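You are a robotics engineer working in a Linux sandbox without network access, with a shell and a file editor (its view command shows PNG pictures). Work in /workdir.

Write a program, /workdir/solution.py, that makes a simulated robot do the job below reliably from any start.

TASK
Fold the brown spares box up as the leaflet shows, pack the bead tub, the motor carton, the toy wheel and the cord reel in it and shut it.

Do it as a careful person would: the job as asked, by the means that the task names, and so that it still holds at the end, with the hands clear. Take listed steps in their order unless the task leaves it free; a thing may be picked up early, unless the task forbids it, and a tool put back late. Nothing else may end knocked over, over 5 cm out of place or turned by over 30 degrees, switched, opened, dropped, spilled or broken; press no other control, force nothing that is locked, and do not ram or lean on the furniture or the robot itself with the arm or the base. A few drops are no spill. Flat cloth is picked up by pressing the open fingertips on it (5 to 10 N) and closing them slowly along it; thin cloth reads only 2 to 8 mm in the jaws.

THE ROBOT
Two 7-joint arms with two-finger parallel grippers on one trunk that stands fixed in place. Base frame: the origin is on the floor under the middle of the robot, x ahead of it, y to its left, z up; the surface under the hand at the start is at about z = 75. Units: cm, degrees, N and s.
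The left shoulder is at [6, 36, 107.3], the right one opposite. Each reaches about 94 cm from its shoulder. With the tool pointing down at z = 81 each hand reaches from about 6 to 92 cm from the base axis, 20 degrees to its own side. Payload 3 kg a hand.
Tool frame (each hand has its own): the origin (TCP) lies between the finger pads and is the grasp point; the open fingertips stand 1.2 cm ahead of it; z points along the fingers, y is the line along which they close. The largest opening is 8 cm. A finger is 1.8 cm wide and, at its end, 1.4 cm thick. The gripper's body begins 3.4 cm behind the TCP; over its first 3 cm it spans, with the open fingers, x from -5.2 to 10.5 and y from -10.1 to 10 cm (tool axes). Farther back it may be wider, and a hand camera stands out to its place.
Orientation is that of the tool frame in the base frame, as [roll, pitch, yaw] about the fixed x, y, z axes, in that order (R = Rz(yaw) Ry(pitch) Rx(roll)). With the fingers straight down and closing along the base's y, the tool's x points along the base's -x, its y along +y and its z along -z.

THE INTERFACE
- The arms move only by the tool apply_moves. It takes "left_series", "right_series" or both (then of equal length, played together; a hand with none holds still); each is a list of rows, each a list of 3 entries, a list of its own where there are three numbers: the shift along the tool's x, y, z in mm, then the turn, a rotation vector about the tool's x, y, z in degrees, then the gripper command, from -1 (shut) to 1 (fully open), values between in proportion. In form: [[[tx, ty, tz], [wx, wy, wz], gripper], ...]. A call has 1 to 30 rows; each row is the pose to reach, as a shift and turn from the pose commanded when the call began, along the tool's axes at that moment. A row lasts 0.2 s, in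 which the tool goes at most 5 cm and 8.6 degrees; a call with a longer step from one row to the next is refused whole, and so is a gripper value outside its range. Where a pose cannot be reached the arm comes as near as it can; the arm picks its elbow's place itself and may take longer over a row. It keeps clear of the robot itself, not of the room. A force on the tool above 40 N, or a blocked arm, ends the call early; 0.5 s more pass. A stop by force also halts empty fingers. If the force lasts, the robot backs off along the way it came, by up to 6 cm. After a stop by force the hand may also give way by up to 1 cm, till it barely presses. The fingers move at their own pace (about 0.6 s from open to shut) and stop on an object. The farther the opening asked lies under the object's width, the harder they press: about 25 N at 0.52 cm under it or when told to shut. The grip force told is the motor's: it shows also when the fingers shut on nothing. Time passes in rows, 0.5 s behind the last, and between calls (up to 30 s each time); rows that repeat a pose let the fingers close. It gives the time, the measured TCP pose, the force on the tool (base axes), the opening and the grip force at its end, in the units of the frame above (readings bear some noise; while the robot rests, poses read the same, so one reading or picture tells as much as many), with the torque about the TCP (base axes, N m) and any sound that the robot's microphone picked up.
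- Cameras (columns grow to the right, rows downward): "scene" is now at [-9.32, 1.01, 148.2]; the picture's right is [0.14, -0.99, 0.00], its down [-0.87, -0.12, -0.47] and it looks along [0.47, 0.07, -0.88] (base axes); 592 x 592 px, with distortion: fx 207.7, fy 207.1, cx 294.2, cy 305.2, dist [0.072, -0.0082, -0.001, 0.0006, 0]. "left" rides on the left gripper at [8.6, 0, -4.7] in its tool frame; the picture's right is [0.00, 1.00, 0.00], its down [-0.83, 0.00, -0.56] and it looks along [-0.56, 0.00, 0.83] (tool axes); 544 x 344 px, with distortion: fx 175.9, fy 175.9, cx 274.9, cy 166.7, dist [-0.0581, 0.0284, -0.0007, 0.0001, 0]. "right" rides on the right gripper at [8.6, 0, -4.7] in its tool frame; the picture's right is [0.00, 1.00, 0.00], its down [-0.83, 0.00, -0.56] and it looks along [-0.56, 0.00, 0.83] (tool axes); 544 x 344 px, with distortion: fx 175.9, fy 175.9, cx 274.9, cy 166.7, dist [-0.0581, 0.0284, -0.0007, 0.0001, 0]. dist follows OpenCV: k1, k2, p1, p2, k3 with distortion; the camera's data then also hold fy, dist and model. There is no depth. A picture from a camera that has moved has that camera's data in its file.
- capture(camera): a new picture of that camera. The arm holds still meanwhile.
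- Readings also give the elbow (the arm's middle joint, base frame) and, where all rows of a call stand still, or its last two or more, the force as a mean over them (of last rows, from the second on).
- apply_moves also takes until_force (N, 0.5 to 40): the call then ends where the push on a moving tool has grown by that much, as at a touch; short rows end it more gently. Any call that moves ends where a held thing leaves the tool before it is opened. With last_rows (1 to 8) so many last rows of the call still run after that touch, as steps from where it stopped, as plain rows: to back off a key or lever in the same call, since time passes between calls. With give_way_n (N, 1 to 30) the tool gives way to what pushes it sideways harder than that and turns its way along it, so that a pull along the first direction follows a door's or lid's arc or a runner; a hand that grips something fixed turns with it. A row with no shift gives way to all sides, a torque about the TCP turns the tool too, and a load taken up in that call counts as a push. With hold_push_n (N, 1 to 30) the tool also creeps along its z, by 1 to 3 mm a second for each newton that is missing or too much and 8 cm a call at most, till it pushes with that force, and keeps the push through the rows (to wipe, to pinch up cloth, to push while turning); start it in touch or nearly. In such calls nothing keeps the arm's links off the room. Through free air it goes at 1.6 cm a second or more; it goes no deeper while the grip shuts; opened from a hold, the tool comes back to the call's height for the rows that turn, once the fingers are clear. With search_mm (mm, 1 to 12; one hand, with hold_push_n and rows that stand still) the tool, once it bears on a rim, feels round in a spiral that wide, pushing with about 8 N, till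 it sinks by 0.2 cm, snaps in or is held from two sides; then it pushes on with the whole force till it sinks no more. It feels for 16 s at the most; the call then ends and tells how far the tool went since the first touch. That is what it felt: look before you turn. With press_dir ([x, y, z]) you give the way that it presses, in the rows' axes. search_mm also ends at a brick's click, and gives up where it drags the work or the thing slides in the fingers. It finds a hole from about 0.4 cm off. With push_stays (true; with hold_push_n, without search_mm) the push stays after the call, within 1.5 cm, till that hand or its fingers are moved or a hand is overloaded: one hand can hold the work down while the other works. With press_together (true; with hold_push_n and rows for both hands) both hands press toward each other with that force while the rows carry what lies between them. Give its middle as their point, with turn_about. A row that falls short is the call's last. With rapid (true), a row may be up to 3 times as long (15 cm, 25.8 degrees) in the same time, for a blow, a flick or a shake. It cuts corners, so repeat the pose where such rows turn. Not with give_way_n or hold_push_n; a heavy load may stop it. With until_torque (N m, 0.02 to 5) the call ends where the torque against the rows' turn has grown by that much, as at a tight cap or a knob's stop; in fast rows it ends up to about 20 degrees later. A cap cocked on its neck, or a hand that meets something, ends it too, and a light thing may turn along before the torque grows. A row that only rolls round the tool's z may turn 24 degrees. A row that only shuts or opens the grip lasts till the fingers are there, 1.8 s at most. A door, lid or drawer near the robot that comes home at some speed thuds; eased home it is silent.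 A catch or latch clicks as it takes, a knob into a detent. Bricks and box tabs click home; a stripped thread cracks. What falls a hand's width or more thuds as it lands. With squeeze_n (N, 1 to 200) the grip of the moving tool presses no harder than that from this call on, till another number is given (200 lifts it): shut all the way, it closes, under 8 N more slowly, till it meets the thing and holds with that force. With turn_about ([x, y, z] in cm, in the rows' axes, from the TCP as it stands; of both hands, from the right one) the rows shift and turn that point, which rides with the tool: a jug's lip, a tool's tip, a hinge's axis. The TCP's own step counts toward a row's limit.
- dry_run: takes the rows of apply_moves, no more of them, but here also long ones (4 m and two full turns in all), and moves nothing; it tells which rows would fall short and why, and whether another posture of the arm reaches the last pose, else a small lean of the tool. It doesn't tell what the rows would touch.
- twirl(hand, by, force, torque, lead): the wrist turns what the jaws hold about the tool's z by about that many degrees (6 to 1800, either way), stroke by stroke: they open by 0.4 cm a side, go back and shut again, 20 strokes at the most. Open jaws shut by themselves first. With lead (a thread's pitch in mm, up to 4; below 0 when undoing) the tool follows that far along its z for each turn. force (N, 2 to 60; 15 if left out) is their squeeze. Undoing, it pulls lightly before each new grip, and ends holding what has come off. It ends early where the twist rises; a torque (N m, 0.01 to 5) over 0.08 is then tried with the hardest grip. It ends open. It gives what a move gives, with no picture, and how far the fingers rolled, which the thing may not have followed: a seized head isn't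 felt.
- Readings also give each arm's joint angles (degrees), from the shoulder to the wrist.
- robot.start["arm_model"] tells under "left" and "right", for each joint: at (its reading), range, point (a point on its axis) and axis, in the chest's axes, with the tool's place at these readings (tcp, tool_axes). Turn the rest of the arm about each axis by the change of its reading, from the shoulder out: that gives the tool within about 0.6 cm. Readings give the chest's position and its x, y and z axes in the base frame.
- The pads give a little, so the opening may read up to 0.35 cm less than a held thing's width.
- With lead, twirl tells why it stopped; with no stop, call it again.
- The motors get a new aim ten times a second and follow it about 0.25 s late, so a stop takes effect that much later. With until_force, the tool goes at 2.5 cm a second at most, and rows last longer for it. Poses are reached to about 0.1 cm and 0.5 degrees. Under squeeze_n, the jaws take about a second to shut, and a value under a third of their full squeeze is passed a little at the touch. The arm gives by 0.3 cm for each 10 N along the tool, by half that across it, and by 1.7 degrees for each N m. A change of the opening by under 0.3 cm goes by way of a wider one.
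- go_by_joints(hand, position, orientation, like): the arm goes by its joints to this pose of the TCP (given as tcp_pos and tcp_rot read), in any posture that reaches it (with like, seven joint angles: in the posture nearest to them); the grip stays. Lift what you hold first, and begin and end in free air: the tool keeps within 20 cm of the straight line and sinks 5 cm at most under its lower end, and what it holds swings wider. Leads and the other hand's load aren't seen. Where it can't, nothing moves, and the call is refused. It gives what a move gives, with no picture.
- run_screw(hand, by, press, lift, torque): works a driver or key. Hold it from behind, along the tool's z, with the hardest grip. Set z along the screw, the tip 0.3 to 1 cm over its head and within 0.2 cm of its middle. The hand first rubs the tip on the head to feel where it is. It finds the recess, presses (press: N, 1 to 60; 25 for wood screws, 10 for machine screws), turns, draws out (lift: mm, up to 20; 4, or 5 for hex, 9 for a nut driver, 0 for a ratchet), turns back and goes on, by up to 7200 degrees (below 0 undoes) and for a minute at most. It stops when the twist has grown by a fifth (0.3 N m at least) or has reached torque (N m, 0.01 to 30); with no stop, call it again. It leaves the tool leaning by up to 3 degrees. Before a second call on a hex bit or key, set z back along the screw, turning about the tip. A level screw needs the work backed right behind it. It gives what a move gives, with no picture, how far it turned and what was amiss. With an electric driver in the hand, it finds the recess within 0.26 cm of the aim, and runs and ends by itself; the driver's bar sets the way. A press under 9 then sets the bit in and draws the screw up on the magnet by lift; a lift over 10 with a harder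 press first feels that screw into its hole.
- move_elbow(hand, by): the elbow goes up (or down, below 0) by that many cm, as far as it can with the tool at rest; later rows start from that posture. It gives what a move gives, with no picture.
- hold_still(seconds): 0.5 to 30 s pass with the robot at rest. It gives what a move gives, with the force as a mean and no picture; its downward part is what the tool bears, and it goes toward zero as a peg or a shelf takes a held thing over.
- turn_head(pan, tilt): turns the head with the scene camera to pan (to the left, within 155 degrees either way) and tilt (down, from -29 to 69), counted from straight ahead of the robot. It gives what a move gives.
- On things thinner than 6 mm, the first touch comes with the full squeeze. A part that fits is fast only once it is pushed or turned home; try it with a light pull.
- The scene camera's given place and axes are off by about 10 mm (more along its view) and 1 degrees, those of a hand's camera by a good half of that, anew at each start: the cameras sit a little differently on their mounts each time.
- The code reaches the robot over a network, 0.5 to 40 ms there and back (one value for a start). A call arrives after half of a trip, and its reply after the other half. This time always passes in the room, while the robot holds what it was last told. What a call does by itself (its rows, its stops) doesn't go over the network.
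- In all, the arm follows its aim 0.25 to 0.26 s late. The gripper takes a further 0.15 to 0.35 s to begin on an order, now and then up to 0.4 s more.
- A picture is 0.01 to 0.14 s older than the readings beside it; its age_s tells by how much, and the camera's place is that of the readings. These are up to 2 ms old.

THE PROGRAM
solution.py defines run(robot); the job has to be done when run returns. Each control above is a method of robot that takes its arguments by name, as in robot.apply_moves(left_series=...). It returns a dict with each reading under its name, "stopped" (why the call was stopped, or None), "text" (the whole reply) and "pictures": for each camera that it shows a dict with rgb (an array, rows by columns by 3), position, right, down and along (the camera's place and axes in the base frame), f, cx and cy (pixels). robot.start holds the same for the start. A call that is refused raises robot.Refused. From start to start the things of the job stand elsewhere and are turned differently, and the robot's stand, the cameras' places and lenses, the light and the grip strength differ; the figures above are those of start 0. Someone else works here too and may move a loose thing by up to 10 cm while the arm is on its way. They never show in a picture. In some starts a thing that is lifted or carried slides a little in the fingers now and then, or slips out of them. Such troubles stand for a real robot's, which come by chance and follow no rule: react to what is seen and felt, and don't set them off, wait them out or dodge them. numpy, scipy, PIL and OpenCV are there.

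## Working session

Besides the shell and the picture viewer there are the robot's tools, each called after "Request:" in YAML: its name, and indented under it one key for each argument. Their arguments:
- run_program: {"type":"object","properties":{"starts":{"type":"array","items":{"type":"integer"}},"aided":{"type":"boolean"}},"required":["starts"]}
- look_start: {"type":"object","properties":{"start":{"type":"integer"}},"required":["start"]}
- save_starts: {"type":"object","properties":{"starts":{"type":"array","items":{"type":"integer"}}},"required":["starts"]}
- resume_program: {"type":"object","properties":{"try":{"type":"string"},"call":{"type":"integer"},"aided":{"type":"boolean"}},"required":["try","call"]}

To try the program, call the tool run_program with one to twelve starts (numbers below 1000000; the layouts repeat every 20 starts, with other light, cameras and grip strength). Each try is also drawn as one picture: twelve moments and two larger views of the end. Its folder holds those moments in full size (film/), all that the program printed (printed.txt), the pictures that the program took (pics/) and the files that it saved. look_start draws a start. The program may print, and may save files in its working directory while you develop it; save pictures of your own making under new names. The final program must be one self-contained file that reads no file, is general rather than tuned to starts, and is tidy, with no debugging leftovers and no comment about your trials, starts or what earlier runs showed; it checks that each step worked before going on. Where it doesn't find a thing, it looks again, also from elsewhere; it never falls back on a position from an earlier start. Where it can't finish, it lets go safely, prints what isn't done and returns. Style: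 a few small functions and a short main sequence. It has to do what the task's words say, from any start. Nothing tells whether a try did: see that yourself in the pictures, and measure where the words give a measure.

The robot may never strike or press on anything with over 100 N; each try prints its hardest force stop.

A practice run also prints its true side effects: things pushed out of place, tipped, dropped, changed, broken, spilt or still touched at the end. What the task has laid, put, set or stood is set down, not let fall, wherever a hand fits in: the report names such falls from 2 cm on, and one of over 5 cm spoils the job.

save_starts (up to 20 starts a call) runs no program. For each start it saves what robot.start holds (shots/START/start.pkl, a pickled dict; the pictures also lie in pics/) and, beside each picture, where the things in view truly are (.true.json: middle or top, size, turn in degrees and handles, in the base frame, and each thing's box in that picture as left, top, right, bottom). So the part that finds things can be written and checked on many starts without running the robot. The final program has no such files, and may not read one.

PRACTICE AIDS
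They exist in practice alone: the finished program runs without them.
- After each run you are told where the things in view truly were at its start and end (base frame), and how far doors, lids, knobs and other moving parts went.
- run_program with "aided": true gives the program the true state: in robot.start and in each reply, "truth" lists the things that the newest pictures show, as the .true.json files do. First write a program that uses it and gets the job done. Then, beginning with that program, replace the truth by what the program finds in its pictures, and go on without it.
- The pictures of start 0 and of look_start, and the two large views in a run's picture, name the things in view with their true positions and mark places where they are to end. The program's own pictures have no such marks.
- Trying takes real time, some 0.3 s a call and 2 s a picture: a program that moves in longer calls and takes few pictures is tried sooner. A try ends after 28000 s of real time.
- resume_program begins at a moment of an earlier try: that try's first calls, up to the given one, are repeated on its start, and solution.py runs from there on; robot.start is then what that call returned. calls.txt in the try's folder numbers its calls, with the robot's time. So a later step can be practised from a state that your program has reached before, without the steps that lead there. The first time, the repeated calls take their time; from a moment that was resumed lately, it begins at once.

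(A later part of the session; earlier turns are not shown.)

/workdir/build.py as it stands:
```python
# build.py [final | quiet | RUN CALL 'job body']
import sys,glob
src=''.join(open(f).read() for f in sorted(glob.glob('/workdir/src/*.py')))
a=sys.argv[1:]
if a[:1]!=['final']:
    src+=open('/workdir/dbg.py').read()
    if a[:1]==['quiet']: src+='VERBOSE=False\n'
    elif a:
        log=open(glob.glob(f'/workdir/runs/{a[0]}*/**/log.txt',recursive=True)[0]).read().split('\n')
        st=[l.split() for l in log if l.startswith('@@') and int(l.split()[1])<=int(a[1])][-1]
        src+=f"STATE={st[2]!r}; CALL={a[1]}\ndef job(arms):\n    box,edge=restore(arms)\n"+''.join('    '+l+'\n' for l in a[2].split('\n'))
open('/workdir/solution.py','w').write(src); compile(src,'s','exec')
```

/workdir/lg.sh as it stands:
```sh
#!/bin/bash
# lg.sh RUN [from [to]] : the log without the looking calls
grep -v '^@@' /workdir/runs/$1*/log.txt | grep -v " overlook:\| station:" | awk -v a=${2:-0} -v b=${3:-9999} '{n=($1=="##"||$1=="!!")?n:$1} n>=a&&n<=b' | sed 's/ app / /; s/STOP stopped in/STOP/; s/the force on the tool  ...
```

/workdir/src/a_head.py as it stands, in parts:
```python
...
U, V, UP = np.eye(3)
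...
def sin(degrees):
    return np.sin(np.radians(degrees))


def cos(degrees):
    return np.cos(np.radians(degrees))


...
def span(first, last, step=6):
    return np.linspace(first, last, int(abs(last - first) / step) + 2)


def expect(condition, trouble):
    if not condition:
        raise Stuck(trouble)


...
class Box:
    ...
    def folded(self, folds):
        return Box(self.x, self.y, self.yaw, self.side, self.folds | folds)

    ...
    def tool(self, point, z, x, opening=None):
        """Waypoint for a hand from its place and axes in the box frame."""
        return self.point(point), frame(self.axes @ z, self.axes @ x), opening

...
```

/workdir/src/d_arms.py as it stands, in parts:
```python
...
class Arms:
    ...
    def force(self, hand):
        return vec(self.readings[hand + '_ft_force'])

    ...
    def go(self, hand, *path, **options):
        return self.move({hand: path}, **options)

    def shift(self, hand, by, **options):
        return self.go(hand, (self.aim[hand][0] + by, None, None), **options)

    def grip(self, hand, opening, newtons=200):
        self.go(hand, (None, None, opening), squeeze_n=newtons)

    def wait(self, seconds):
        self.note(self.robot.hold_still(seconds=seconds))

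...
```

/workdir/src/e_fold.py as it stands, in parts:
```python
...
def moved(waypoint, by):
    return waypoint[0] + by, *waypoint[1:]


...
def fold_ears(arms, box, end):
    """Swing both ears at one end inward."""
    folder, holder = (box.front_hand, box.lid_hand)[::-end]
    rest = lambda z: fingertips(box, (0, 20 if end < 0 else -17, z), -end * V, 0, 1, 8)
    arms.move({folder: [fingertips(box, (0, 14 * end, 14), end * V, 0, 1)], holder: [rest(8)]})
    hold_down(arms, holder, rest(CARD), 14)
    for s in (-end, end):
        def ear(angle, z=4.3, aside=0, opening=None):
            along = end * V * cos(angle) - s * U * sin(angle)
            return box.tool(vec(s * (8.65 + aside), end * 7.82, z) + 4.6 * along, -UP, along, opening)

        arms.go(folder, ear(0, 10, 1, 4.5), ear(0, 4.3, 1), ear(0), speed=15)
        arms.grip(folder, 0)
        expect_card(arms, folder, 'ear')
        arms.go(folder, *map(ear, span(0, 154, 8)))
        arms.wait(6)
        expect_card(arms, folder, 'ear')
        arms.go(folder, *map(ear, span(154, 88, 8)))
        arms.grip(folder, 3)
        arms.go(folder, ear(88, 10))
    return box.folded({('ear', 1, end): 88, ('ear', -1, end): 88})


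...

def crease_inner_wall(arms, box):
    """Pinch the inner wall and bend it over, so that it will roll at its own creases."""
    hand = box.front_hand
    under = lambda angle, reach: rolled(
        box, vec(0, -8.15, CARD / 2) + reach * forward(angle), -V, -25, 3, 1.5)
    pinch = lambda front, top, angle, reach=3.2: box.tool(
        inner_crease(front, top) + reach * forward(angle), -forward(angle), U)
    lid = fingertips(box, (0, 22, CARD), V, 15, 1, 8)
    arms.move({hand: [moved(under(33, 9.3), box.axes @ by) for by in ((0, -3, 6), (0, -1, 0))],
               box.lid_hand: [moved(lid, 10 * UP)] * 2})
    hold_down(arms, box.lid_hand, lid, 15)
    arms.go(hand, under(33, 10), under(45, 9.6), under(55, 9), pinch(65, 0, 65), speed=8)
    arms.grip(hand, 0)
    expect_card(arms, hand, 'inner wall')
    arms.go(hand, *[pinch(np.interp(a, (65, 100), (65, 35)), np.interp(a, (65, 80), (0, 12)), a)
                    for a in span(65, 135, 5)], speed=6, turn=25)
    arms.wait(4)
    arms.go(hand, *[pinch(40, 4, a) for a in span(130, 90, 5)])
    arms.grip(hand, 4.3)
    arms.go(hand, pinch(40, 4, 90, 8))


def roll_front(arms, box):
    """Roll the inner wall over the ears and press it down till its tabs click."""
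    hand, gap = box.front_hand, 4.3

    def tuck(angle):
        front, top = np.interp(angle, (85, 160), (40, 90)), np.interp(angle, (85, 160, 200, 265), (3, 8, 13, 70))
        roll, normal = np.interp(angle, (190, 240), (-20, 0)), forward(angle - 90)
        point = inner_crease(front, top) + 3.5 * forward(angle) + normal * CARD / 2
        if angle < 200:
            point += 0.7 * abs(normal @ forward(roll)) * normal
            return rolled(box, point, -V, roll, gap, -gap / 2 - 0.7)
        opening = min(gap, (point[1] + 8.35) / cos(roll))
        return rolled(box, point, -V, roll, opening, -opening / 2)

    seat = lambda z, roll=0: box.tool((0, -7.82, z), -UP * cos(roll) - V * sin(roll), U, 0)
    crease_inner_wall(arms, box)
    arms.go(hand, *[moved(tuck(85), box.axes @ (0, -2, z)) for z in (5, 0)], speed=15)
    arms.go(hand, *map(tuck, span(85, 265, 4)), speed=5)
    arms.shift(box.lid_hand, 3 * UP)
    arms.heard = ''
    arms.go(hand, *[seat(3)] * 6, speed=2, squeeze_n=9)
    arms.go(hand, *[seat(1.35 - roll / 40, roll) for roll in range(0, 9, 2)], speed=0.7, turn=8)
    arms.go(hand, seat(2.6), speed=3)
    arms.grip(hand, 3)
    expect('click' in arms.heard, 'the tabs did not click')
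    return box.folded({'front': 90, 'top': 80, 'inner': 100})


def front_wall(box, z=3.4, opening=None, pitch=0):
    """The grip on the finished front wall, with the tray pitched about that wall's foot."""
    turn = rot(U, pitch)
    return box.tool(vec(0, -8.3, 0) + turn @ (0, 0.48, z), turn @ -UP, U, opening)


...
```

```bash
cd /workdir && W=170; export W; ./lg.sh 071_start26 74 | grep -v "pick_up\|## spot\|set_down\|lay_at"; echo; ./lg.sh 071_start34 172; echo;  ./lg.sh 071_start21 184 ; echo; ./lg.sh 071_start20 | grep "roll_front\|crease_inner"
```

```text
76 raise_near_side:569 L[16.8 2. 7.5]f1w7.97 R[-10.8 -0. 9.3]f1w8.01 [40,16,22,143,-84,34,-43] [-8,38,40,110,-24,51,-135]
77 raise_near_side:571 L[14.7 2. -0.7]f1w7.97 [41,31,18,135,-99,35,-32]
78 raise_near_side:572 R[-10.8 -0.1 2.3]f1w8.01 [-4,46,35,108,-29,45,-133]
79 raise_near_side:572 R[-10.8 0. 1.6]f18w8.00 [-4,46,34,108,-29,45,-133]
80 raise_near_side:573 L[ 8.5 2. 15.2]f2w7.95 BW=13 LS=6 RS=41 box=[48.5,-6.0,81.0],0,42 [33,8,21,140,-70,30,-66]
81 raise_near_side:574 L[14.7 2. -0.7]f1w7.99 BW=1 LS=1 RS=8 box=[46.4,-5.9,76.4],0,8 [41,31,18,135,-99,36,-32]
82 raise_near_side:575 R[-10.7 0. 4.9]f1w8.01 RS=12 box=[46.2,-5.9,75.2],-1,0 [-6,43,37,109,-27,48,-134]
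83 raise_near_side:576 R[-6.3 0. 2.4]f1w8.01 [-5,42,36,117,-29,41,-130]
84 raise_near_side:576 R[-6.3 -0. 1.6]f19w8.00 box=[46.3,-5.9,75.1],-1,0 [-5,42,35,117,-30,40,-129]
85 raise_near_side:577 L[10.4 1.9 4.8]f4w7.98 LS=78 box=[46.7,-5.9,75.2],-1,0 [36,24,18,136,-91,32,-44]
86 raise_near_side:578 L[6.7 1.9 3.4]f9w7.99 LBE=-5 LFE=-5 LS=138 box=[46.7,-5.9,75.1],-1,0 [35,28,16,131,-94,30,-45]
87 raise_near_side:578 L[5.4 1.8 3.9]f11w7.99 LBE=-19 LFE=-19 LS=144 box=[46.8,-5.9,75.1],-1,0 [34,28,16,130,-93,29,-48]
88 raise_near_side:579 hol LBE=-25 LFE=-25 
89 raise_near_side:580 L[11.6 2. 4.4]f1w7.99 LBE=-12 LFE=-12 LS=86 box=[46.7,-5.9,75.1],-1,0 [37,24,19,137,-92,32,-42]
## 95 at [46.6 -5.8 -1. ] e[0. 0.1 0. ] sh0.86 RS13/12 LS87/86 LFE-11/-12 LBE-11/-12
96 raise_far_side:591 L[10.2 2.9 1.6]f1w7.99 R[-15.8 0. 1.5]f1w8.01 box=[46.7,-5.9,75.1],-1,0 [77,30,-27,138,-54,4,108] [14,47,15,96,-9,47,32]
97 raise_far_side:593 R[-7.3 -0. 4.5]f4w8.01 LBE=-5 LS=94 RS=124 box=[46.3,-6.0,75.1],-1,0 [14,34,17,116,-7,40,35]
98 raise_far_side:594 R[-6.5 -0. 3.9]f9w8.01 RBE=-4 RFE=-4 RS=139 [14,34,17,118,-7,39,36]
99 raise_far_side:595 hol RBE=-11 RFE=-10 RS=141 
100 raise_far_side:596 R[-11.5 0.1 4.8]f1w8.01 LBE=-8 LS=86 RBE=-1 RFE=-1 RS=84 box=[46.6,-5.9,75.1],-1,0 [14,38,16,108,-7,45,33]
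101 raise_far_side:597 R[-12.3 -4. 16.8]f1w8.01 box=[46.6,-5.9,75.2],-1,0 [9,23,18,110,-3,57,28]
102 raise_far_side:598 L[3.2 3. 1.7]f1w7.96 box=[53.6,-5.9,75.1],-1,0 [66,33,-22,131,-47,5,94]
103 raise_far_side:599 L[6.1 3.1 1.8]f1w7.96 [72,32,-26,135,-49,4,99]
## 109 at [53.6 -5.8 -1.3] e[ 0. 0.1 -0.3] sh0.97 RS84/84
110 fold_ears:607 L[-0.1 19.9 9.2]f1w7.96 R[ -0.1 -14. 15.2]f1w8.01 [1,21,22,131,-16,30,-56] [3,8,16,137,-4,35,-68]
111 fold_ears:608 L[ 0. 19.9 2.1]f2w7.96 [6,31,16,129,-22,23,-51]
112 fold_ears:608 L[-0.1 19.9 1.5]f12w8.02 box=[53.7,-5.9,75.2],-1,0 [6,32,16,128,-23,22,-51]
113 fold_ears:614 R[ 8.6 -12.5 4.3]f1w4.53 box=[53.7,-5.9,75.1],-1,0 [7,17,14,150,-16,14,-52]
114 fold_ears:615 R[ 8.6 -12.5 4.3]f1w0.23 LFE=0 LS=90 box=[53.7,-5.9,75.2],-1,0 [7,17,14,150,-16,14,-52]
115 fold_ears:617 R[ 6.4 -3.9 4.4]f6w0.28 LFE=150 [-16,32,43,135,-48,29,-174]
116 fold_ears:618 hol LS=88 box=[53.7,-5.8,75.2],-1,0 
117 fold_ears:620 R[ 4.1 -8. 4.3]f1w0.28 LFE=88 LS=90 box=[53.7,-5.8,75.2],-2,0 [-9,27,32,137,-35,24,-124]
118 fold_ears:621 R[ 4.1 -8. 4.3]f2w2.96 LS=87 [-9,27,32,137,-35,24,-124]
119 fold_ears:622 R[ 4. -8. 9.9]f1w2.96 [-17,18,41,139,-25,29,-132]
120 fold_ears:614 R[ -8.7 -12.5 4.3]f0w4.47 box=[53.7,-5.8,75.2],-1,0 [-1,34,17,118,-19,31,-59]
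121 fold_ears:615 R[ -8.7 -12.5 4.3]f0w0.25 RS=90 box=[53.7,-5.8,75.2],-2,0 [-1,34,17,118,-19,31,-59]
122 fold_ears:617 R[-6.4 -3.9 4.4]f1w0.29 RFE=148 box=[54.0,-5.4,75.2],-4,0 STOP row 21 (left hand): the force on the tool passed its limit at 40 N (the readings are from
!! a hand met something

172 raise_front:640 L[ 1. -9.7 10.4]f1w0.01 FW=85 box=[53.9,5.4,75.1],178,0 [-7,18,25,135,62,33,50]
173 raise_front:641 L[ 1. -18.5 4.9]f1w0.01 FW=40 IW=1 WT=1 [-13,25,20,135,61,35,39]
174 raise_front:642 L[ 0.9 -22.6 4.9]f1w0.01 box=[53.9,5.5,75.1],178,0 [-16,24,17,135,57,38,37]
175 raise_front:643 R[8.5 2.1 2.8]f0w4.54 RS=87 box=[53.9,5.5,75.2],178,0 [21,34,22,123,-28,28,-24]
## 181 at [53.9 5.3 -1.6] e[-0. -0.2 0.4] sh0.94 FW43/40
182 crease_inner_wall:664 L[ 0.1 -16.2 6.9]f1w3.00 R[ 0.1 21.4 11.7]f0w7.99 [-4,21,18,136,44,26,-30] [-4,14,25,138,20,24,-86]
183 crease_inner_wall:666 R[ 0.2 21.4 2.2]f1w7.99 [-2,30,22,136,17,12,-87]
184 crease_inner_wall:666 R[ 0. 21.4 1.7]f12w7.99 box=[53.9,5.5,75.1],178,0 [-1,31,22,135,17,11,-87]
185 crease_inner_wall:667 L[ -0. -12.1 8.5]f1w3.00 FW=56 box=[53.9,5.5,75.2],178,0 [-1,20,19,135,44,26,-24]
186 crease_inner_wall:668 L[ -0. -12. 8.6]f2w0.24 FW=64 box=[53.9,5.5,75.3],178,1 [-1,20,19,135,43,26,-24]
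187 crease_inner_wall:670 L[ -0.1 -10.8 6.1]f4w0.24 FW=39 IW=84 WT=12 box=[54.0,5.5,75.1],178,0 [52,36,-19,114,-30,62,53]
188 crease_inner_wall:672 hol 
189 crease_inner_wall:673 L[ -0. -12.7 7.2]f2w0.24 FW=43 IW=46 WT=1 box=[53.9,5.5,75.2],178,0 [23,20,-3,134,2,25,17]
190 crease_inner_wall:674 L[ -0. -12.7 7.3]f1w4.26 FW=40 box=[53.9,5.5,75.1],178,0 [24,20,-3,134,2,25,17]
191 crease_inner_wall:675 L[ -0. -12.7 11.9]f1w4.26 box=[53.9,5.5,75.2],178,0 [24,14,-3,135,1,31,18]
192 roll_front:694 L[ -0. -19. 7.5]f1w4.26 box=[53.9,5.5,75.1],178,0 [5,19,6,136,41,28,-28]
193 roll_front:695 L[ 0.1 -7.5 6.2]f3w4.26 FW=90 IW=89 RFE=90 WT=10 [14,24,11,132,40,22,-16]
194 roll_front:695 L[-0.1 -7.7 4. ]f12w1.38 IW=123 WT=46 [37,28,-10,129,13,24,15]
195 roll_front:696 R[-0.1 21.4 4.2]f0w7.99 IW=120 WT=52 box=[53.9,5.4,75.1],178,0 STOP row 1 (left hand): the held thing left the tool; the commanded pose is now the meas
196 roll_front:696 R[ 0. 21.4 4.2]f0w7.99 box=[53.9,5.5,75.2],178,0 [-2,26,23,137,17,14,-87]
197 roll_front:698 L[-0.1 -7.9 3.2]f6w0.96 WT=57 box=[53.9,5.4,75.1],178,0 [37,29,-10,129,13,23,15]
198 roll_front:699 L[-0.3 -7.8 2.3]f28w1.07 IW=106 WT=74 box=[54.0,5.4,75.1],178,0 [45,32,-17,127,6,26,23]
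199 roll_front:700 L[-0. -7.9 2.6]f1w0.93 IW=110 WT=70 box=[53.8,5.4,75.3],179,0 [37,30,-10,129,13,22,15]
200 roll_front:701 L[-0. -7.9 2.7]f2w3.03 FW=88 IW=100 LS=88 WT=55 box=[53.8,6.3,75.1],178,0 [37,30,-10,129,13,22,15]
!! the tabs did not click

184 crease_inner_wall:666 R[-0.1 21.4 1.7]f15w8.00 [-14,39,30,124,-11,19,-73]
185 crease_inner_wall:667 L[ 0.1 -12.1 8.4]f1w3.03 FW=55 box=[57.9,5.2,75.2],-177,0 [-3,23,20,131,40,25,-18]
186 crease_inner_wall:668 L[ 0.1 -12.1 8.5]f1w0.24 FW=63 box=[57.9,5.2,75.2],-177,1 [-3,23,20,131,40,24,-18]
187 crease_inner_wall:670 L[ -0. -10.7 6.1]f2w0.24 FW=38 IW=85 WT=12 box=[58.0,5.3,75.1],-177,0 [49,40,-19,106,-26,66,52]
188 crease_inner_wall:672 hol IW=87 
189 crease_inner_wall:673 L[ 0.1 -12.7 7.3]f2w0.24 FW=41 IW=47 WT=1 box=[57.9,5.3,75.2],-177,0 [23,23,-3,129,3,28,21]
190 crease_inner_wall:674 L[ 0.1 -12.7 7.3]f1w4.28 [23,23,-3,129,3,28,21]
191 crease_inner_wall:675 L[ 0.3 -12.6 12.2]f0w4.28 [23,17,-3,130,2,34,22]
192 roll_front:694 L[ -0.1 -18.9 7.7]f1w4.28 box=[57.9,5.3,75.1],-177,0 [3,21,8,133,39,27,-22]
193 roll_front:695 L[ 0. -7.5 6. ]f2w4.25 FW=89 IW=94 WT=10 [15,27,9,127,35,22,-6]
194 roll_front:695 L[-0. -7.5 4.5]f23w1.91 IW=120 LFE=90 WT=34 box=[58.0,5.3,75.1],-177,0 [35,30,-10,123,12,26,19]
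195 roll_front:696 R[-0.1 21.4 4.2]f1w8.01 IW=122 WT=46 [-16,36,32,125,-10,22,-74]
196 roll_front:698 L[-0.1 -7.9 3.3]f6w1.18 WT=53 box=[57.9,5.4,75.1],-177,0 [35,32,-10,123,12,26,19]
197 roll_front:699 L[-0.1 -7.8 2.3]f30w1.08 IW=103 WT=77 box=[58.0,5.2,75.1],-177,0 [42,35,-16,120,6,30,26]
198 roll_front:700 L[ 0. -7.8 2.6]f1w0.96 IW=108 WT=73 box=[57.8,5.1,75.3],-177,0 [35,33,-10,123,12,25,19]
199 roll_front:701 L[ 0. -7.8 2.6]f1w2.97 IW=99 WT=56 box=[57.8,6.1,75.2],-177,0 [35,33,-10,123,12,25,19]
!! the tabs did not click

197 crease_inner_wall:664 L[ -0. -16.1 7. ]f1w2.96 R[ 0. 21.4 11.7]f0w7.99 [7,13,10,146,63,24,-40] [9,9,15,144,29,24,-95]
198 crease_inner_wall:666 R[ 0. 21.4 2.3]f1w7.99 [7,26,18,141,34,11,-102]
199 crease_inner_wall:666 R[ 0. 21.4 1.7]f14w7.99 box=[48.4,5.8,75.2],-178,0 [7,27,18,140,34,11,-102]
200 crease_inner_wall:667 L[ 0.1 -12. 8.5]f1w2.97 FW=56 [10,12,12,145,61,23,-33]
201 crease_inner_wall:668 L[ -0. -12. 8.5]f2w0.26 FW=66 IW=-1 box=[48.4,5.8,75.2],-178,1 [10,12,12,145,60,24,-32]
202 crease_inner_wall:670 L[ -0. -10.8 6.1]f6w0.26 FW=38 IW=84 WT=13 box=[48.4,5.8,75.1],-178,0 [59,31,-22,123,-26,61,58]
203 crease_inner_wall:672 hol IW=86 WT=11 
204 crease_inner_wall:673 L[ 0. -12.7 7.3]f2w0.27 FW=43 IW=46 WT=1 box=[48.4,5.8,75.2],-178,0 [33,14,-9,146,6,20,21]
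205 crease_inner_wall:674 L[ 0.1 -12.7 7.3]f1w4.26 FW=41 [33,14,-9,146,6,20,21]
206 crease_inner_wall:675 L[ 0.1 -12.7 12. ]f1w4.26 [34,6,-11,147,2,27,24]
207 roll_front:694 L[ -0. -18.9 7.5]f2w4.26 [22,11,-7,148,56,25,-35]
208 roll_front:695 L[-0. -7.6 6.2]f3w4.26 FW=90 IW=88 LFE=91 WT=10 box=[48.4,5.8,75.1],-178,0 [29,18,1,141,60,19,-25]
209 roll_front:695 L[-0. -7.6 4.1]f17w1.67 IW=125 WT=37 [54,24,-22,139,26,20,12]
210 roll_front:696 R[-0. 21.3 4.3]f1w7.99 WT=42 [7,22,18,142,32,14,-100]
211 roll_front:698 L[-0. -7.8 3.3]f11w1.23 IW=122 WT=52 [53,25,-21,139,26,20,12]
212 roll_front:699 L[-0.1 -7.8 2.3]f36w1.12 IW=100 WT=80 box=[48.4,5.6,75.1],-177,0 HEARD click, click [62,29,-28,137,19,23,20]
213 roll_front:700 L[ 0. -7.7 2.6]f1w0.95 box=[48.2,5.6,75.3],-178,1 [52,26,-20,139,27,18,11]
214 roll_front:701 L[ 0. -7.7 2.6]f1w3.06 box=[48.2,5.6,75.1],-178,0 [52,26,-20,139,27,18,11]
```

```bash
cd /workdir && for s in 26 38 20 34 21; do ./lg.sh 071_start$s | grep "^## [0-9]" | cut -c1-110 | head -9; echo; done; W=200 ./lg.sh 071_start38 77;  W=150 ./lg.sh 071_start20 42 64
```

```text
## 15 edge 35.3 [54.5 -4.2 1.4] e[0. 0.1 0.4] sh0.97 
## 57 at [54.5 -4.2 1.4] e[0. 0.1 0.4] sh0.98 
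## 75 at [46.2 -5.9 -0.5] e[ 0. 0.1 -0.5] sh0.74 
## 95 at [46.6 -5.8 -1. ] e[0. 0.1 0. ] sh0.86 RS13/12 LS87/86 LFE-11/-12 LBE-11/-12
## 109 at [53.6 -5.8 -1.3] e[ 0. 0.1 -0.3] sh0.97 RS84/84

## 15 edge 45.3 [ 62.2 15.8 -47.9] e[-0. -0.1 0.1] sh0.78 
## 57 at [ 62.3 15.8 -48. ] e[ 0.1 -0.1 0. ] sh0.90 
## 75 at [56.3 6.2 -1.3] e[ 0.1 -0.1 -0.3] sh0.76 

## 15 edge 30.2 [47.1 6.9 32.8] e[-0. -0.2 -0.2] sh0.90 
## 82 at [47.1 6.9 32.8] e[ 0. -0.2 -0.2] sh1.00 
## 100 at [41. 5.8 1.4] e[-0.1 -0.2 0.4] sh0.77 
## 120 at [41.4 5.6 2.2] e[-0.1 -0.2 0.2] sh0.82 RS87/86 RFE-10/-11 RBE-11/-11 LS14/12
## 134 at [48.3 5.9 2.5] e[-0.1 -0.2 0.5] sh0.96 LS83/84
## 157 at [48.4 5.8 2.7] e[-0. -0.2 -0.3] sh0.96 RFE87/88 LFE88/88
## 180 at [48.3 5.7 2.3] e[ 0. -0.1 0.3] sh0.94 RBE88/89 LBE88/88
## 196 at [48.4 5.6 2.3] e[-0. -0.2 0.3] sh0.97 FW44/40
## 220 at [48.2 5.4 2.4] e[ 0. -0.2 0.4] sh0.99 FW90/90 WT80/79 IW100/100

## 15 edge 35.2 [ 53.2 8.6 -46.2] e[-0. -0.2 -0.2] sh0.80 
## 67 at [ 53.2 8.6 -46.2] e[ 0. -0.2 -0.2] sh0.93 
## 85 at [46. 6.1 -1.7] e[ 0. -0.1 0.3] sh0.72 
## 105 at [46.5 5.8 -1.2] e[-0. -0.2 -0.2] sh0.86 RS85/86 RFE-10/-11 RBE-10/-11 LS12/12
## 119 at [53.5 5.6 -0.9] e[ 0. -0.1 0.1] sh0.94 LS85/84
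## 142 at [53.7 5.5 -1.1] e[-0. -0.2 -0.1] sh0.96 RFE87/88 LFE90/89
## 165 at [53.7 5.4 -1.3] e[ 0.1 -0.2 -0.3] sh0.95 RBE88/88 LBE88/88
## 181 at [53.9 5.3 -1.6] e[-0. -0.2 0.4] sh0.94 FW43/40

## 15 edge 40.1 [58.4 2.7 12.6] e[-0.1 -0.1 -0.4] sh0.95 
## 67 at [58.5 2.7 12.5] e[-0. -0.1 -0.5] sh0.98 
## 85 at [50.9 5.4 1.8] e[-0. -0.1 -0.2] sh0.74 
## 105 at [51.3 5.4 2.5] e[-0.1 -0. 0.5] sh0.87 RS87/86 RFE-9/-10 RBE-10/-10 LS14/12
## 119 at [58.1 5.5 3. ] e[-0. -0.1 0. ] sh0.99 LS83/83
## 142 at [58. 5.4 3.7] e[ 0. -0.1 -0.3] sh0.92 RFE88/89 LFE88/87
## 165 at [57.8 5.3 3. ] e[-0.1 -0. -0. ] sh0.92 RBE88/88 LBE89/88
## 181 at [57.8 5.2 3. ] e[-0.1 -0. 0. ] sh0.98 FW43/40

77 raise_near_side:571 R[14.7 2. -0.7]f1w8.02 [44,35,6,125,-94,27,-42]
78 raise_near_side:572 L[-10.8 -0.1 2.2]f0w8.01 [5,55,26,83,-21,56,-146]
79 raise_near_side:572 L[-10.9 0. 1.6]f14w8.01 box=[56.2,6.2,75.2],179,0 [5,56,25,83,-21,56,-146]
80 raise_near_side:573 R[ 9.9 2. 13.6]f2w8.01 BW=11 LS=36 RS=5 box=[58.1,6.2,80.5],179,37 [36,17,10,130,-70,27,-72]
!! the right arm did not reach its pose
42 pick_up:908 L[-25.7 -32.3 16.1]f0w5.28 [1,2,-16,144,1,35,-15]
43 pick_up:909 L[-21.3 -16.5 16.1]f2w7.98 [11,7,-7,137,1,36,4]
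44 pick_up:910 cap 
## spot motor carton [51. 32.7 4.8] err [ 0.12 -0.23 -0.24]
45 pick_up:917 L[-17.3 -19.6 5.1]f0w6.18 [10,17,-5,146,5,17,5]
46 pick_up:918 L[-17.3 -19.6 2.1]f0w6.18 [9,22,-4,145,6,13,5]
47 pick_up:919 L[-17.3 -19.6 2.1]f1w3.92 carton=[50.9,32.8,76.3],0 [9,22,-4,145,6,13,4]
48 set_down:933 L[-17.3 -37.8 4.4]f1w0.01 carton=[45.3,41.5,76.3],0 STOP row 12 (left hand): the held thing left the tool; the commanded pose is now t
49 set_down:937 L[-17.2 -37.8 4.4]f1w4.72 [-10,11,-7,160,8,9,-25]
50 set_down:938 L[-17.3 -37.9 9. ]f0w4.72 [-7,1,-12,162,0,17,-19]
## spot motor carton [44.8 40.8 0. ] err [-0.52 -0.67 -2. ]
57 pick_up:908 L[ 1.5 -21.3 37. ]f1w8.00 [22,-47,1,152,1,75,22]
58 pick_up:909 L[-21.5 -26.5 16. ]f0w8.00 [13,0,-19,146,0,34,-6]
59 pick_up:910 cap 
## spot motor carton [45.5 41.2 2.5] err [ 0.19 -0.25 0.49]
60 pick_up:917 L[-17.2 -29.7 5. ]f1w6.20 [9,13,-14,155,14,13,-15]
61 pick_up:918 L[-17.2 -29.7 2. ]f1w6.20 [5,19,-8,154,19,8,-19]
62 pick_up:919 L[-17.2 -29.7 2. ]f0w3.94 carton=[45.3,41.2,76.3],0 [5,19,-8,154,19,8,-19]
63 set_down:933 L[-17.4 -37.7 3. ]f1w3.94 carton=[41.1,48.0,77.3],0 [-4,15,-10,158,20,8,-33]
64 set_down:936 L[-17.4 -37.7 2. ]f1w3.94 carton=[41.1,48.0,76.3],0 STOP row 4 (left hand): touch
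```

View /workdir/runs/071_start26/film.png

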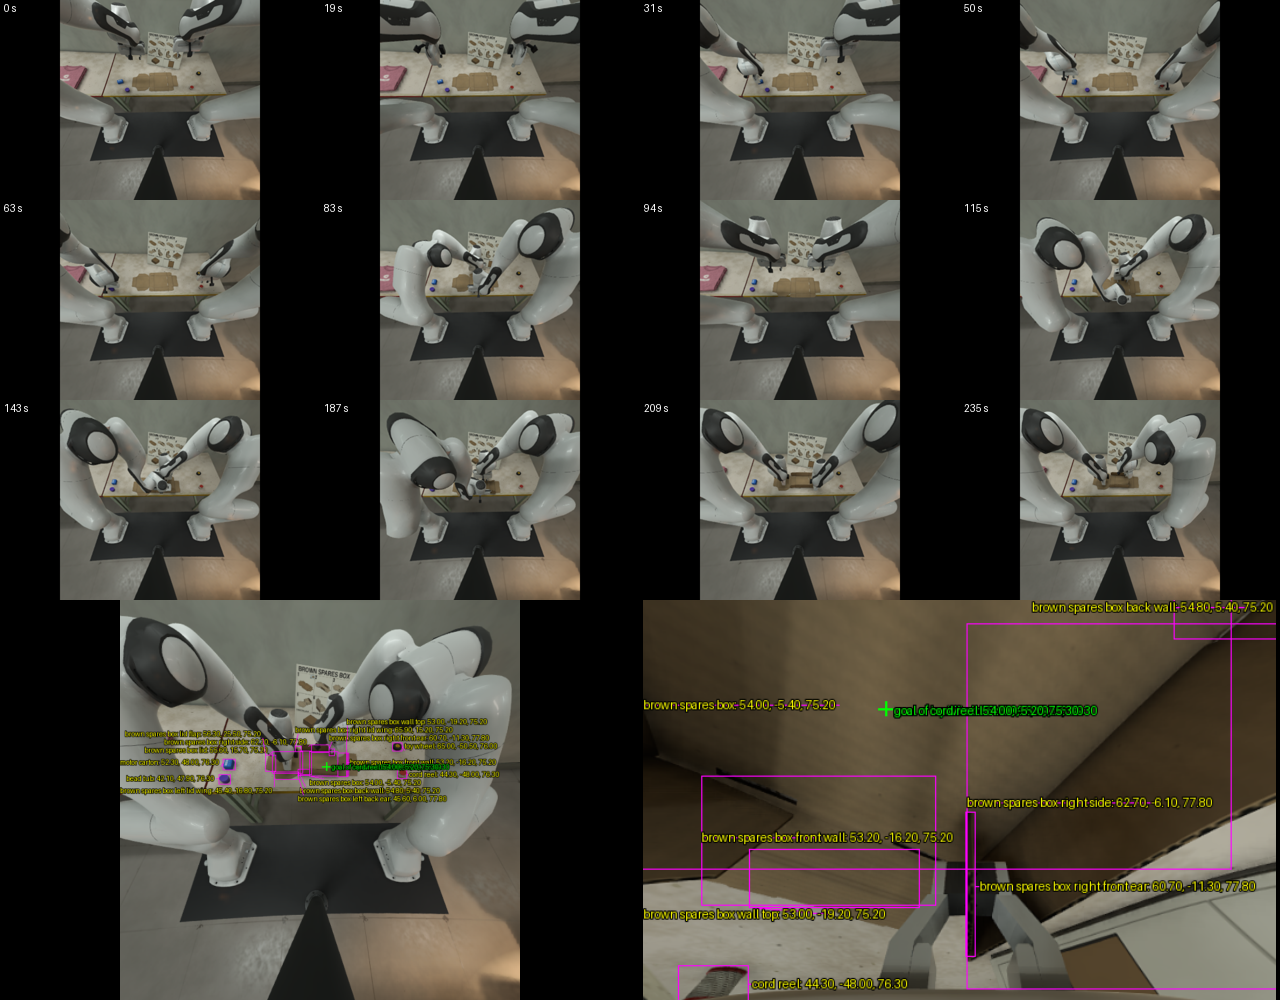

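```bash
cd /workdir && for s in 20 34 21; do W=140 ./lg.sh 071_start$s | grep "fold_ears:6\(08\|17\)" | awk 'NR!=1&&NR!=5' | sed 's/box=[^ ]*//'; echo; done
```

```text
137 fold_ears:608 R[-0.1 20. 1.5]f14w8.00 [12,27,12,138,-18,17,-52]
140 fold_ears:617 L[ 6.4 -4.1 4.4]f12w0.31 RFE=148 RS=88  [-11,25,40,144,-45,23,-171]
147 fold_ears:617 L[-6.5 -3.9 4.3]f10w0.31 LFE=150 LS=88  [42,30,-13,125,14,26,83]
160 fold_ears:608 L[ 0. -17. 1.5]f10w8.02 [9,22,6,147,-12,11,-60]
163 fold_ears:617 R[-6.5 3.6 4.3]f7w0.27 LBE=151 RFE=87  [51,38,-13,109,15,35,89]
170 fold_ears:617 R[6.4 3.6 4.4]f5w0.29 RBE=151  [4,33,38,129,-42,30,-170]

122 fold_ears:608 R[-0.1 20.1 1.5]f15w7.97  [7,31,15,130,-22,21,-49]
125 fold_ears:617 L[ 6.2 -4.1 4.5]f10w0.32 RFE=148  [-15,31,42,135,-47,29,-177]
132 fold_ears:617 L[-6.6 -3.8 4.3]f7w0.27 LFE=150 [38,35,-12,114,13,32,79]
145 fold_ears:608 L[ -0.1 -17. 1.5]f13w7.98 [1,28,12,135,-18,18,-62]
148 fold_ears:617 R[-6.5 3.5 4.5]f5w0.27 LBE=152  [45,42,-11,100,12,39,92]
155 fold_ears:617 R[6.4 3.7 4.4]f5w0.26 RBE=151  [-2,40,42,121,-47,36,-167]

122 fold_ears:608 R[-0.2 20.1 1.5]f12w7.99  [17,35,4,120,-5,25,-68]
125 fold_ears:617 L[ 6.5 -3.9 4.5]f7w0.27 RFE=151  [-17,37,44,128,-48,33,-176]
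132 fold_ears:617 L[-6.6 -4. 4.4]f9w0.31 LFE=149  [35,40,-11,105,12,37,82]
145 fold_ears:608 L[ -0. -17. 1.5]f14w7.99 [9,30,5,130,-7,20,-66]
148 fold_ears:617 R[-6.4 3.8 4.4]f7w0.27 LBE=150 LS=89  [47,49,-16,89,18,45,82]
155 fold_ears:617 R[6.6 3.5 4.5]f5w0.27 FW=-2 RBE=153  [2,41,37,115,-41,37,-181]
```

```bash
cd /workdir && python3 build.py 071_start26 121 "hand=box.front_hand; s=-1; end=-1
arms.aim[hand]=(*arms.aim[hand][:2],0)
def ear(angle):
    along = end * V * cos(angle) - s * U * sin(angle)
    return box.tool(vec(s * 8.65, end * 7.82, 4.3) + 4.6 * along, -UP, along)
for a in (40,80,110,125,135,142,148,154):
    try: arms.go(hand, *[ear(b) for b in span(a-(40 if a<90 else 30 if a<120 else 15 if a<130 else 6),a,8)])
    except Stuck: pass
    print(a,arms.force('left'),arms.force('right'),arms.readings['left_wrist_torque'],arms.readings['left_elbow'],arms.readings['right_elbow'])
arms.robot.capture(camera='scene'); arms.look()"
```

```text
(no output)
```

Request:
resume_program:
  try: "071_start26"
  call: 121
  aided: true

```text
start 26: the program ran to its end; ended at 240 s after 11 calls; force stops 0; side effects: spares lid is still touched; spares right front ear is still touched; spares right side is still touched; picture: runs/072_start26/film.png
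truly, at the start (base frame, cm): brown spares box middle [54.5, -4.3, 75.1], turned 1.0 degrees; bead tub middle [41.4, 32.3, 76.3], turned 101.0 degrees; brown spares box inside top [54.5, -4.1, 75.3], turned 1.0 degrees; motor carton middle [52.8, 41.9, 76.3], turned -71.0 degrees; toy wheel middle [65.0, -50.5, 76.0], turned 40.0 degrees; cord reel middle [43.5, -37.7, 76.3], turned 60.0 degrees; brown spares box lid middle [53.9, 16.8, 75.1], turned to 0.0 degrees (shut 90.0, open 0.0); brown spares box right lid wing middle [64.2, 17.4, 75.1], turned to 0.0 degrees (shut 90.0, open 0.0); brown spares box lid flap middle [53.7, 26.7, 75.1], turned to 0.0 degrees (shut 90.0, open 0.0); brown spares box back wall middle [54.2, 6.6, 75.1], turned to -0.0 degrees (shut 90.0, open 0.0); brown spares box left lid wing middle [43.7, 16.9, 75.1], turned to 0.0 degrees (shut 90.0, open 0.0); brown spares box right back ear middle [65.5, 6.8, 75.1], turned to 0.0 degrees (shut 90.0, open 0.0); brown spares box inner wall middle [54.9, -21.0, 75.1], turned to -0.0 degrees (shut 90.0, open 0.0); brown spares box left back ear middle [42.9, 6.2, 75.1], turned to 0.0 degrees (shut 90.0, open 0.0); brown spares box wall top middle [54.8, -18.1, 75.1], turned to -0.0 degrees (shut 90.0, open 0.0); brown spares box front wall middle [54.7, -15.1, 75.1], turned to -0.0 degrees (shut 90.0, open 0.0)
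truly, at the end (base frame, cm): brown spares box middle [53.8, -5.7, 75.1], turned -1.0 degrees; bead tub middle [42.1, 47.9, 76.3], turned 101.0 degrees; brown spares box inside top [53.8, -5.6, 75.3], turned -1.0 degrees; motor carton middle [52.3, 48.0, 76.3], turned 1.0 degrees; toy wheel middle [65.0, -50.5, 76.0], turned 40.0 degrees; cord reel middle [44.3, -48.0, 76.3], turned 60.0 degrees; brown spares box lid middle [54.3, 15.4, 75.1], turned to 0.0 degrees (shut 90.0, open 0.0); brown spares box right front ear middle [60.9, -11.2, 77.8], turned to 150.1 degrees (shut 90.0, open 0.0); brown spares box right side middle [62.5, -5.9, 77.8], turned to 89.4 degrees (shut 90.0, open 0.0); brown spares box back wall middle [54.0, 5.1, 75.1], turned to -0.0 degrees (shut 90.0, open 0.0); brown spares box right lid wing middle [64.5, 15.5, 75.2], turned to 1.3 degrees (shut 90.0, open 0.0); brown spares box front wall middle [53.5, -16.6, 75.2], turned to 0.0 degrees (shut 90.0, open 0.0); brown spares box left lid wing middle [44.0, 15.9, 75.2], turned to 0.5 degrees (shut 90.0, open 0.0); brown spares box lid flap middle [54.5, 25.2, 75.1], turned to 0.0 degrees (shut 90.0, open 0.0); brown spares box wall top middle [53.5, -19.6, 75.2], turned to -0.0 degrees (shut 90.0, open 0.0); brown spares box right back ear middle [62.8, 4.8, 77.8], turned to -1.0 degrees (shut 90.0, open 0.0)
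truly, parts that move: brown spares box lid turns from 90 (shut) to 0 (open) degrees: 0 at the start, 0 to 0.1 on the way, 0 at the end; brown spares box right lid wing turns from 90 (shut) to 0 (open) degrees: 0 at the start, 0 to 1.3 on the way, 1.3 at the end; brown spares box lid flap turns from 90 (shut) to 0 (open) degrees: 0 at the start, 0 to 0 on the way, 0 at the end; brown spares box back wall turns from 90 (shut) to 0 (open) degrees: -0 at the start, -0.1 to 13.4 on the way, -0 at the end; brown spares box left lid wing turns from 90 (shut) to 0 (open) degrees: 0 at the start, 0 to 0.5 on the way, 0.5 at the end; brown spares box right back ear turns from 90 (shut) to 0 (open) degrees: 0 at the start, -10.6 to 0.2 on the way, -1 at the end; brown spares box inner wall turns from 90 (shut) to 0 (open) degrees: -0 at the start, -0 to -0 on the way, -0 at the end; brown spares box left back ear turns from 90 (shut) to 0 (open) degrees: 0 at the start, -24.7 to 0 on the way, -8.1 at the end
40 [-0.1  2.3  9.6] [-1.  -4.5  2.8] [0.04, 0.12, -0.07] [28.75, 31.31, 129.99] [28.44, -30.96, 130.26]
80 [-0.1  2.1 10.6] [-0.5 -4.   2.6] [0.03, 0.06, -0.11] [28.75, 31.31, 129.99] [27.06, -27.93, 131.01]
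110 [-0.8  2.1 10.4] [ 3.1 -5.4  1.5] [0.0, 0.08, -0.08] [28.75, 31.31, 129.99] [26.52, -25.28, 130.32]
125 [-0.9  2.   9.3] [-0.7 -4.3  3.9] [0.0, 0.04, -0.04] [28.75, 31.31, 129.99] [26.26, -23.86, 129.98]
135 [-1.4  1.8  9.1] [ 0.9 -5.1  2.4] [0.05, 0.12, -0.05] [28.75, 31.31, 129.99] [26.71, -23.44, 129.46]
142 [-0.8  1.4  9.4] [ 0.5 -4.9  3. ] [0.0, 0.13, -0.05] [28.75, 31.31, 129.99] [26.39, -22.93, 128.98]
148 [-1.9  2.3  9.9] [ 1.  -3.1  0.9] [0.06, 0.06, 0.0] [28.75, 31.31, 129.99] [26.58, -22.49, 128.9]
154 [2.2 2.6 7.1] [-2.5 -6.3  3.6] [0.0, 0.14, 0.02] [28.75, 31.31, 129.99] [26.51, -22.06, 128.74]
```

```bash
cd /workdir && python3 build.py 071_start34 197 "hand=box.front_hand
arms.aim[hand]=(*arms.aim[hand][:2],0)
seat = lambda z, roll=0: box.tool((0, -7.82, z), -UP * cos(roll) - V * sin(roll), U, 0)
arms.go(hand,seat(2.4),speed=1,squeeze_n=9)
arms.go(hand,seat(2.4),speed=1,squeeze_n=4)
z=2.0
for i in range(16):
    arms.go(hand,seat(z,min(8,2*i)),speed=1,turn=8); f=arms.force(hand)[2]
    print(round(z,2),arms.force(hand),round(arms.width(hand),2),LOG.T['wall top']['now'],LOG.T['inner wall']['now'],LOG.T['front wall']['now'],arms.heard)
    if 'click' in arms.heard: break
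    z-=min(0.25,(36-f)*0.03)"
```

```text
(no output)
```

Request:
resume_program:
  try: "071_start34"
  call: 197
  aided: true

```text
start 34: the program ran to its end; ended at 410 s after 6 calls; force stops 0; side effects: spares front is still touched; spares inner is still touched; spares roll is still touched; picture: runs/073_start34/film.png
truly, at the start (base frame, cm): brown spares box middle [53.2, 8.8, 75.1], turned 134.0 degrees; bead tub middle [43.8, 41.8, 76.3], turned 68.0 degrees; brown spares box inside top [53.0, 8.7, 75.3], turned 134.0 degrees; motor carton middle [52.9, 38.1, 76.3], turned 40.0 degrees; toy wheel middle [41.3, -27.0, 76.0], turned -117.0 degrees; cord reel middle [63.8, -29.6, 76.3], turned 22.0 degrees; brown spares box left lid wing middle [44.8, -13.5, 75.1], turned to 0.0 degrees (shut 90.0, open 0.0); brown spares box left back ear middle [53.2, -6.8, 75.1], turned to 0.0 degrees (shut 90.0, open 0.0); brown spares box right front ear middle [53.1, 24.4, 75.1], turned to -0.0 degrees (shut 90.0, open 0.0); brown spares box lid middle [37.9, -5.8, 75.1], turned to -0.0 degrees (shut 90.0, open 0.0); brown spares box inner wall middle [65.3, 20.4, 75.1], turned to -0.0 degrees (shut 90.0, open 0.0); brown spares box wall top middle [63.1, 18.4, 75.1], turned to -0.0 degrees (shut 90.0, open 0.0); brown spares box front wall middle [61.0, 16.3, 75.1], turned to -0.0 degrees (shut 90.0, open 0.0); brown spares box back wall middle [45.4, 1.3, 75.1], turned to -0.0 degrees (shut 90.0, open 0.0); brown spares box lid flap middle [30.8, -12.6, 75.1], turned to -0.0 degrees (shut 90.0, open 0.0); brown spares box right side middle [45.3, 17.0, 75.1], turned to 0.0 degrees (shut 90.0, open 0.0)
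truly, at the end (base frame, cm): brown spares box middle [53.9, 5.4, 75.1], turned 178.0 degrees; bead tub middle [44.2, 48.2, 76.3], turned 67.0 degrees; brown spares box inside top [53.9, 5.2, 75.3], turned 178.0 degrees; motor carton middle [54.4, 48.0, 76.3], turned 0.0 degrees; toy wheel middle [42.3, -48.0, 76.0], turned -117.0 degrees; cord reel middle [64.3, -48.0, 76.3], turned 22.0 degrees; brown spares box front wall middle [54.1, 13.5, 77.8], turned to 90.5 degrees (shut 90.0, open 0.0); brown spares box inner wall middle [54.1, 12.8, 77.9], turned to 100.9 degrees (shut 90.0, open 0.0); brown spares box wall top middle [54.1, 13.1, 80.5], turned to 79.5 degrees (shut 90.0, open 0.0); brown spares box lid middle [53.3, -15.8, 75.2], turned to -0.0 degrees (shut 90.0, open 0.0); brown spares box left front ear middle [59.9, 13.0, 77.9], turned to 90.0 degrees (shut 90.0, open 0.0); brown spares box right front ear middle [48.3, 13.3, 77.9], turned to 90.0 degrees (shut 90.0, open 0.0); brown spares box lid flap middle [53.0, -25.6, 75.2], turned to 0.1 degrees (shut 90.0, open 0.0); brown spares box right lid wing middle [43.1, -15.8, 75.2], turned to 0.6 degrees (shut 90.0, open 0.0); brown spares box left lid wing middle [63.5, -16.4, 75.2], turned to 1.1 degrees (shut 90.0, open 0.0); brown spares box back wall middle [53.6, -5.5, 75.1], turned to 0.0 degrees (shut 90.0, open 0.0)
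truly, parts that move: brown spares box left lid wing turns from 90 (shut) to 0 (open) degrees: 0 at the start, 0 to 1.4 on the way, 1.1 at the end; brown spares box left back ear turns from 90 (shut) to 0 (open) degrees: 0 at the start, -11.9 to 152.3 on the way, 88.1 at the end; brown spares box right front ear turns from 90 (shut) to 0 (open) degrees: -0 at the start, -23.7 to 148.7 on the way, 90 at the end; brown spares box lid turns from 90 (shut) to 0 (open) degrees: -0 at the start, -0 to 0.2 on the way, -0 at the end; brown spares box inner wall turns from 90 (shut) to 0 (open) degrees: -0 at the start, -0.2 to 122.9 on the way, 100.9 at the end; brown spares box wall top turns from 90 (shut) to 0 (open) degrees: -0 at the start, -0.1 to 79.5 on the way, 79.5 at the end; brown spares box front wall turns from 90 (shut) to 0 (open) degrees: -0 at the start, -1 to 90.5 on the way, 90.5 at the end; brown spares box back wall turns from 90 (shut) to 0 (open) degrees: -0 at the start, -0.3 to 12.7 on the way, 0 at the end
2.0 [-2.2  2.7 12.7] 0.94 60.3 119.1 90.5 
1.75 [-3.3  5.2 18.7] 0.94 63.9 115.8 90.5 
1.5 [-5.4  5.4 24.8] 0.94 69.4 110.6 90.5 
1.25 [-5.8  5.9 28.1] 1.08 79.5 100.9 90.5  click, click
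```

```bash
cd /workdir && python3 - <<'E'
p='src/e_fold.py'; s=open(p).read()
a=s.index("    seat = lambda z, roll=0"); b=s.index("def front_wall(")
s=s[:a]+'''    crease_inner_wall(arms, box)
    arms.go(hand, *[moved(tuck(85), box.axes @ (0, -2, z)) for z in (5, 0)], speed=15)
    arms.go(hand, *map(tuck, span(85, 265, 4)), speed=5)
    arms.shift(box.lid_hand, 3 * UP)
    seat_tabs(arms, box)
    return box.folded({'front': 90, 'top': 80, 'inner': 100})


'''+s[b:]
s=s.replace('''def roll_front(arms, box):
    """Roll the inner wall over the ears and press it down till its tabs click."""''','''def seat_tabs(arms, box):
    """With the double wall loosely between the fingers, press on its top till the tabs click."""
    hand, z = box.front_hand, 2.0
    seat = lambda z, roll=0: box.tool((0, -7.82, z), -UP * cos(roll) - V * sin(roll), U, 0)
    arms.heard = ''
    arms.go(hand, *[seat(3)] * 6, seat(2.4), speed=1.5, squeeze_n=9)
    for roll in (0, 2, 4, 6, 8, 8, 4, 8, 2, 6, 9, 6):
        arms.go(hand, seat(z, roll), speed=1, turn=8, squeeze_n=4)
        if 'click' in arms.heard:
            break
        z -= min(0.25, 0.03 * (34 - arms.force(hand)[2]))
    arms.go(hand, seat(2.6), speed=3)
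    arms.grip(hand, 3)
    expect('click' in arms.heard, 'the tabs did not click')


def roll_front(arms, box):
    """Roll the inner wall over the ears and lock it."""''')
s=s.replace("""        arms.go(folder, *map(ear, span(0, 154, 8)))
        arms.wait(6)""","""        arms.go(folder, *map(ear, span(0, 135, 8)))
        arms.go(folder, *map(ear, span(135, 152, 2)))
        arms.wait(6)""").replace("span(154, 88, 8)","span(152, 88, 8)")
open(p,'w').write(s)
E
python3 build.py 071_start38 77 "holder, folder = box.front_hand, box.lid_hand
def probe(tag):
    out=[]
    for lean,v in ((32,2),(45,2),(32,5),(45,5)):
        t=arms.robot.dry_run(**{folder+'_series':[arms.relative(folder,levering(box,(-8.65,v,0),U,22.62,a,lean)) for a in range(0,72,3)]})['text']
        m=re.search(r'row (\d+): ([^;]*)',t); out.append(f'{lean},{v}:'+(f'{3*int(m[1])-3} {m[2][-12:]}' if m else 'ok'))
    print(tag,out,arms.readings['left_elbow'],arms.readings['left_joint angles'])
for v,lean in ((0,10),(-2.4,10),(-4.8,10),(0,0),(0,20)):
    arms.go(holder,fingertips(box, (-11.5, v, 1), -U, lean, 1)); probe((v,lean))
arms.go(holder,fingertips(box, (-11.5, 0, 1), -U, 10, 1))
for by in (-6,-6):
    arms.note(arms.robot.move_elbow(hand=holder,by=by)); probe(by)"
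```

```text
(no output)
```

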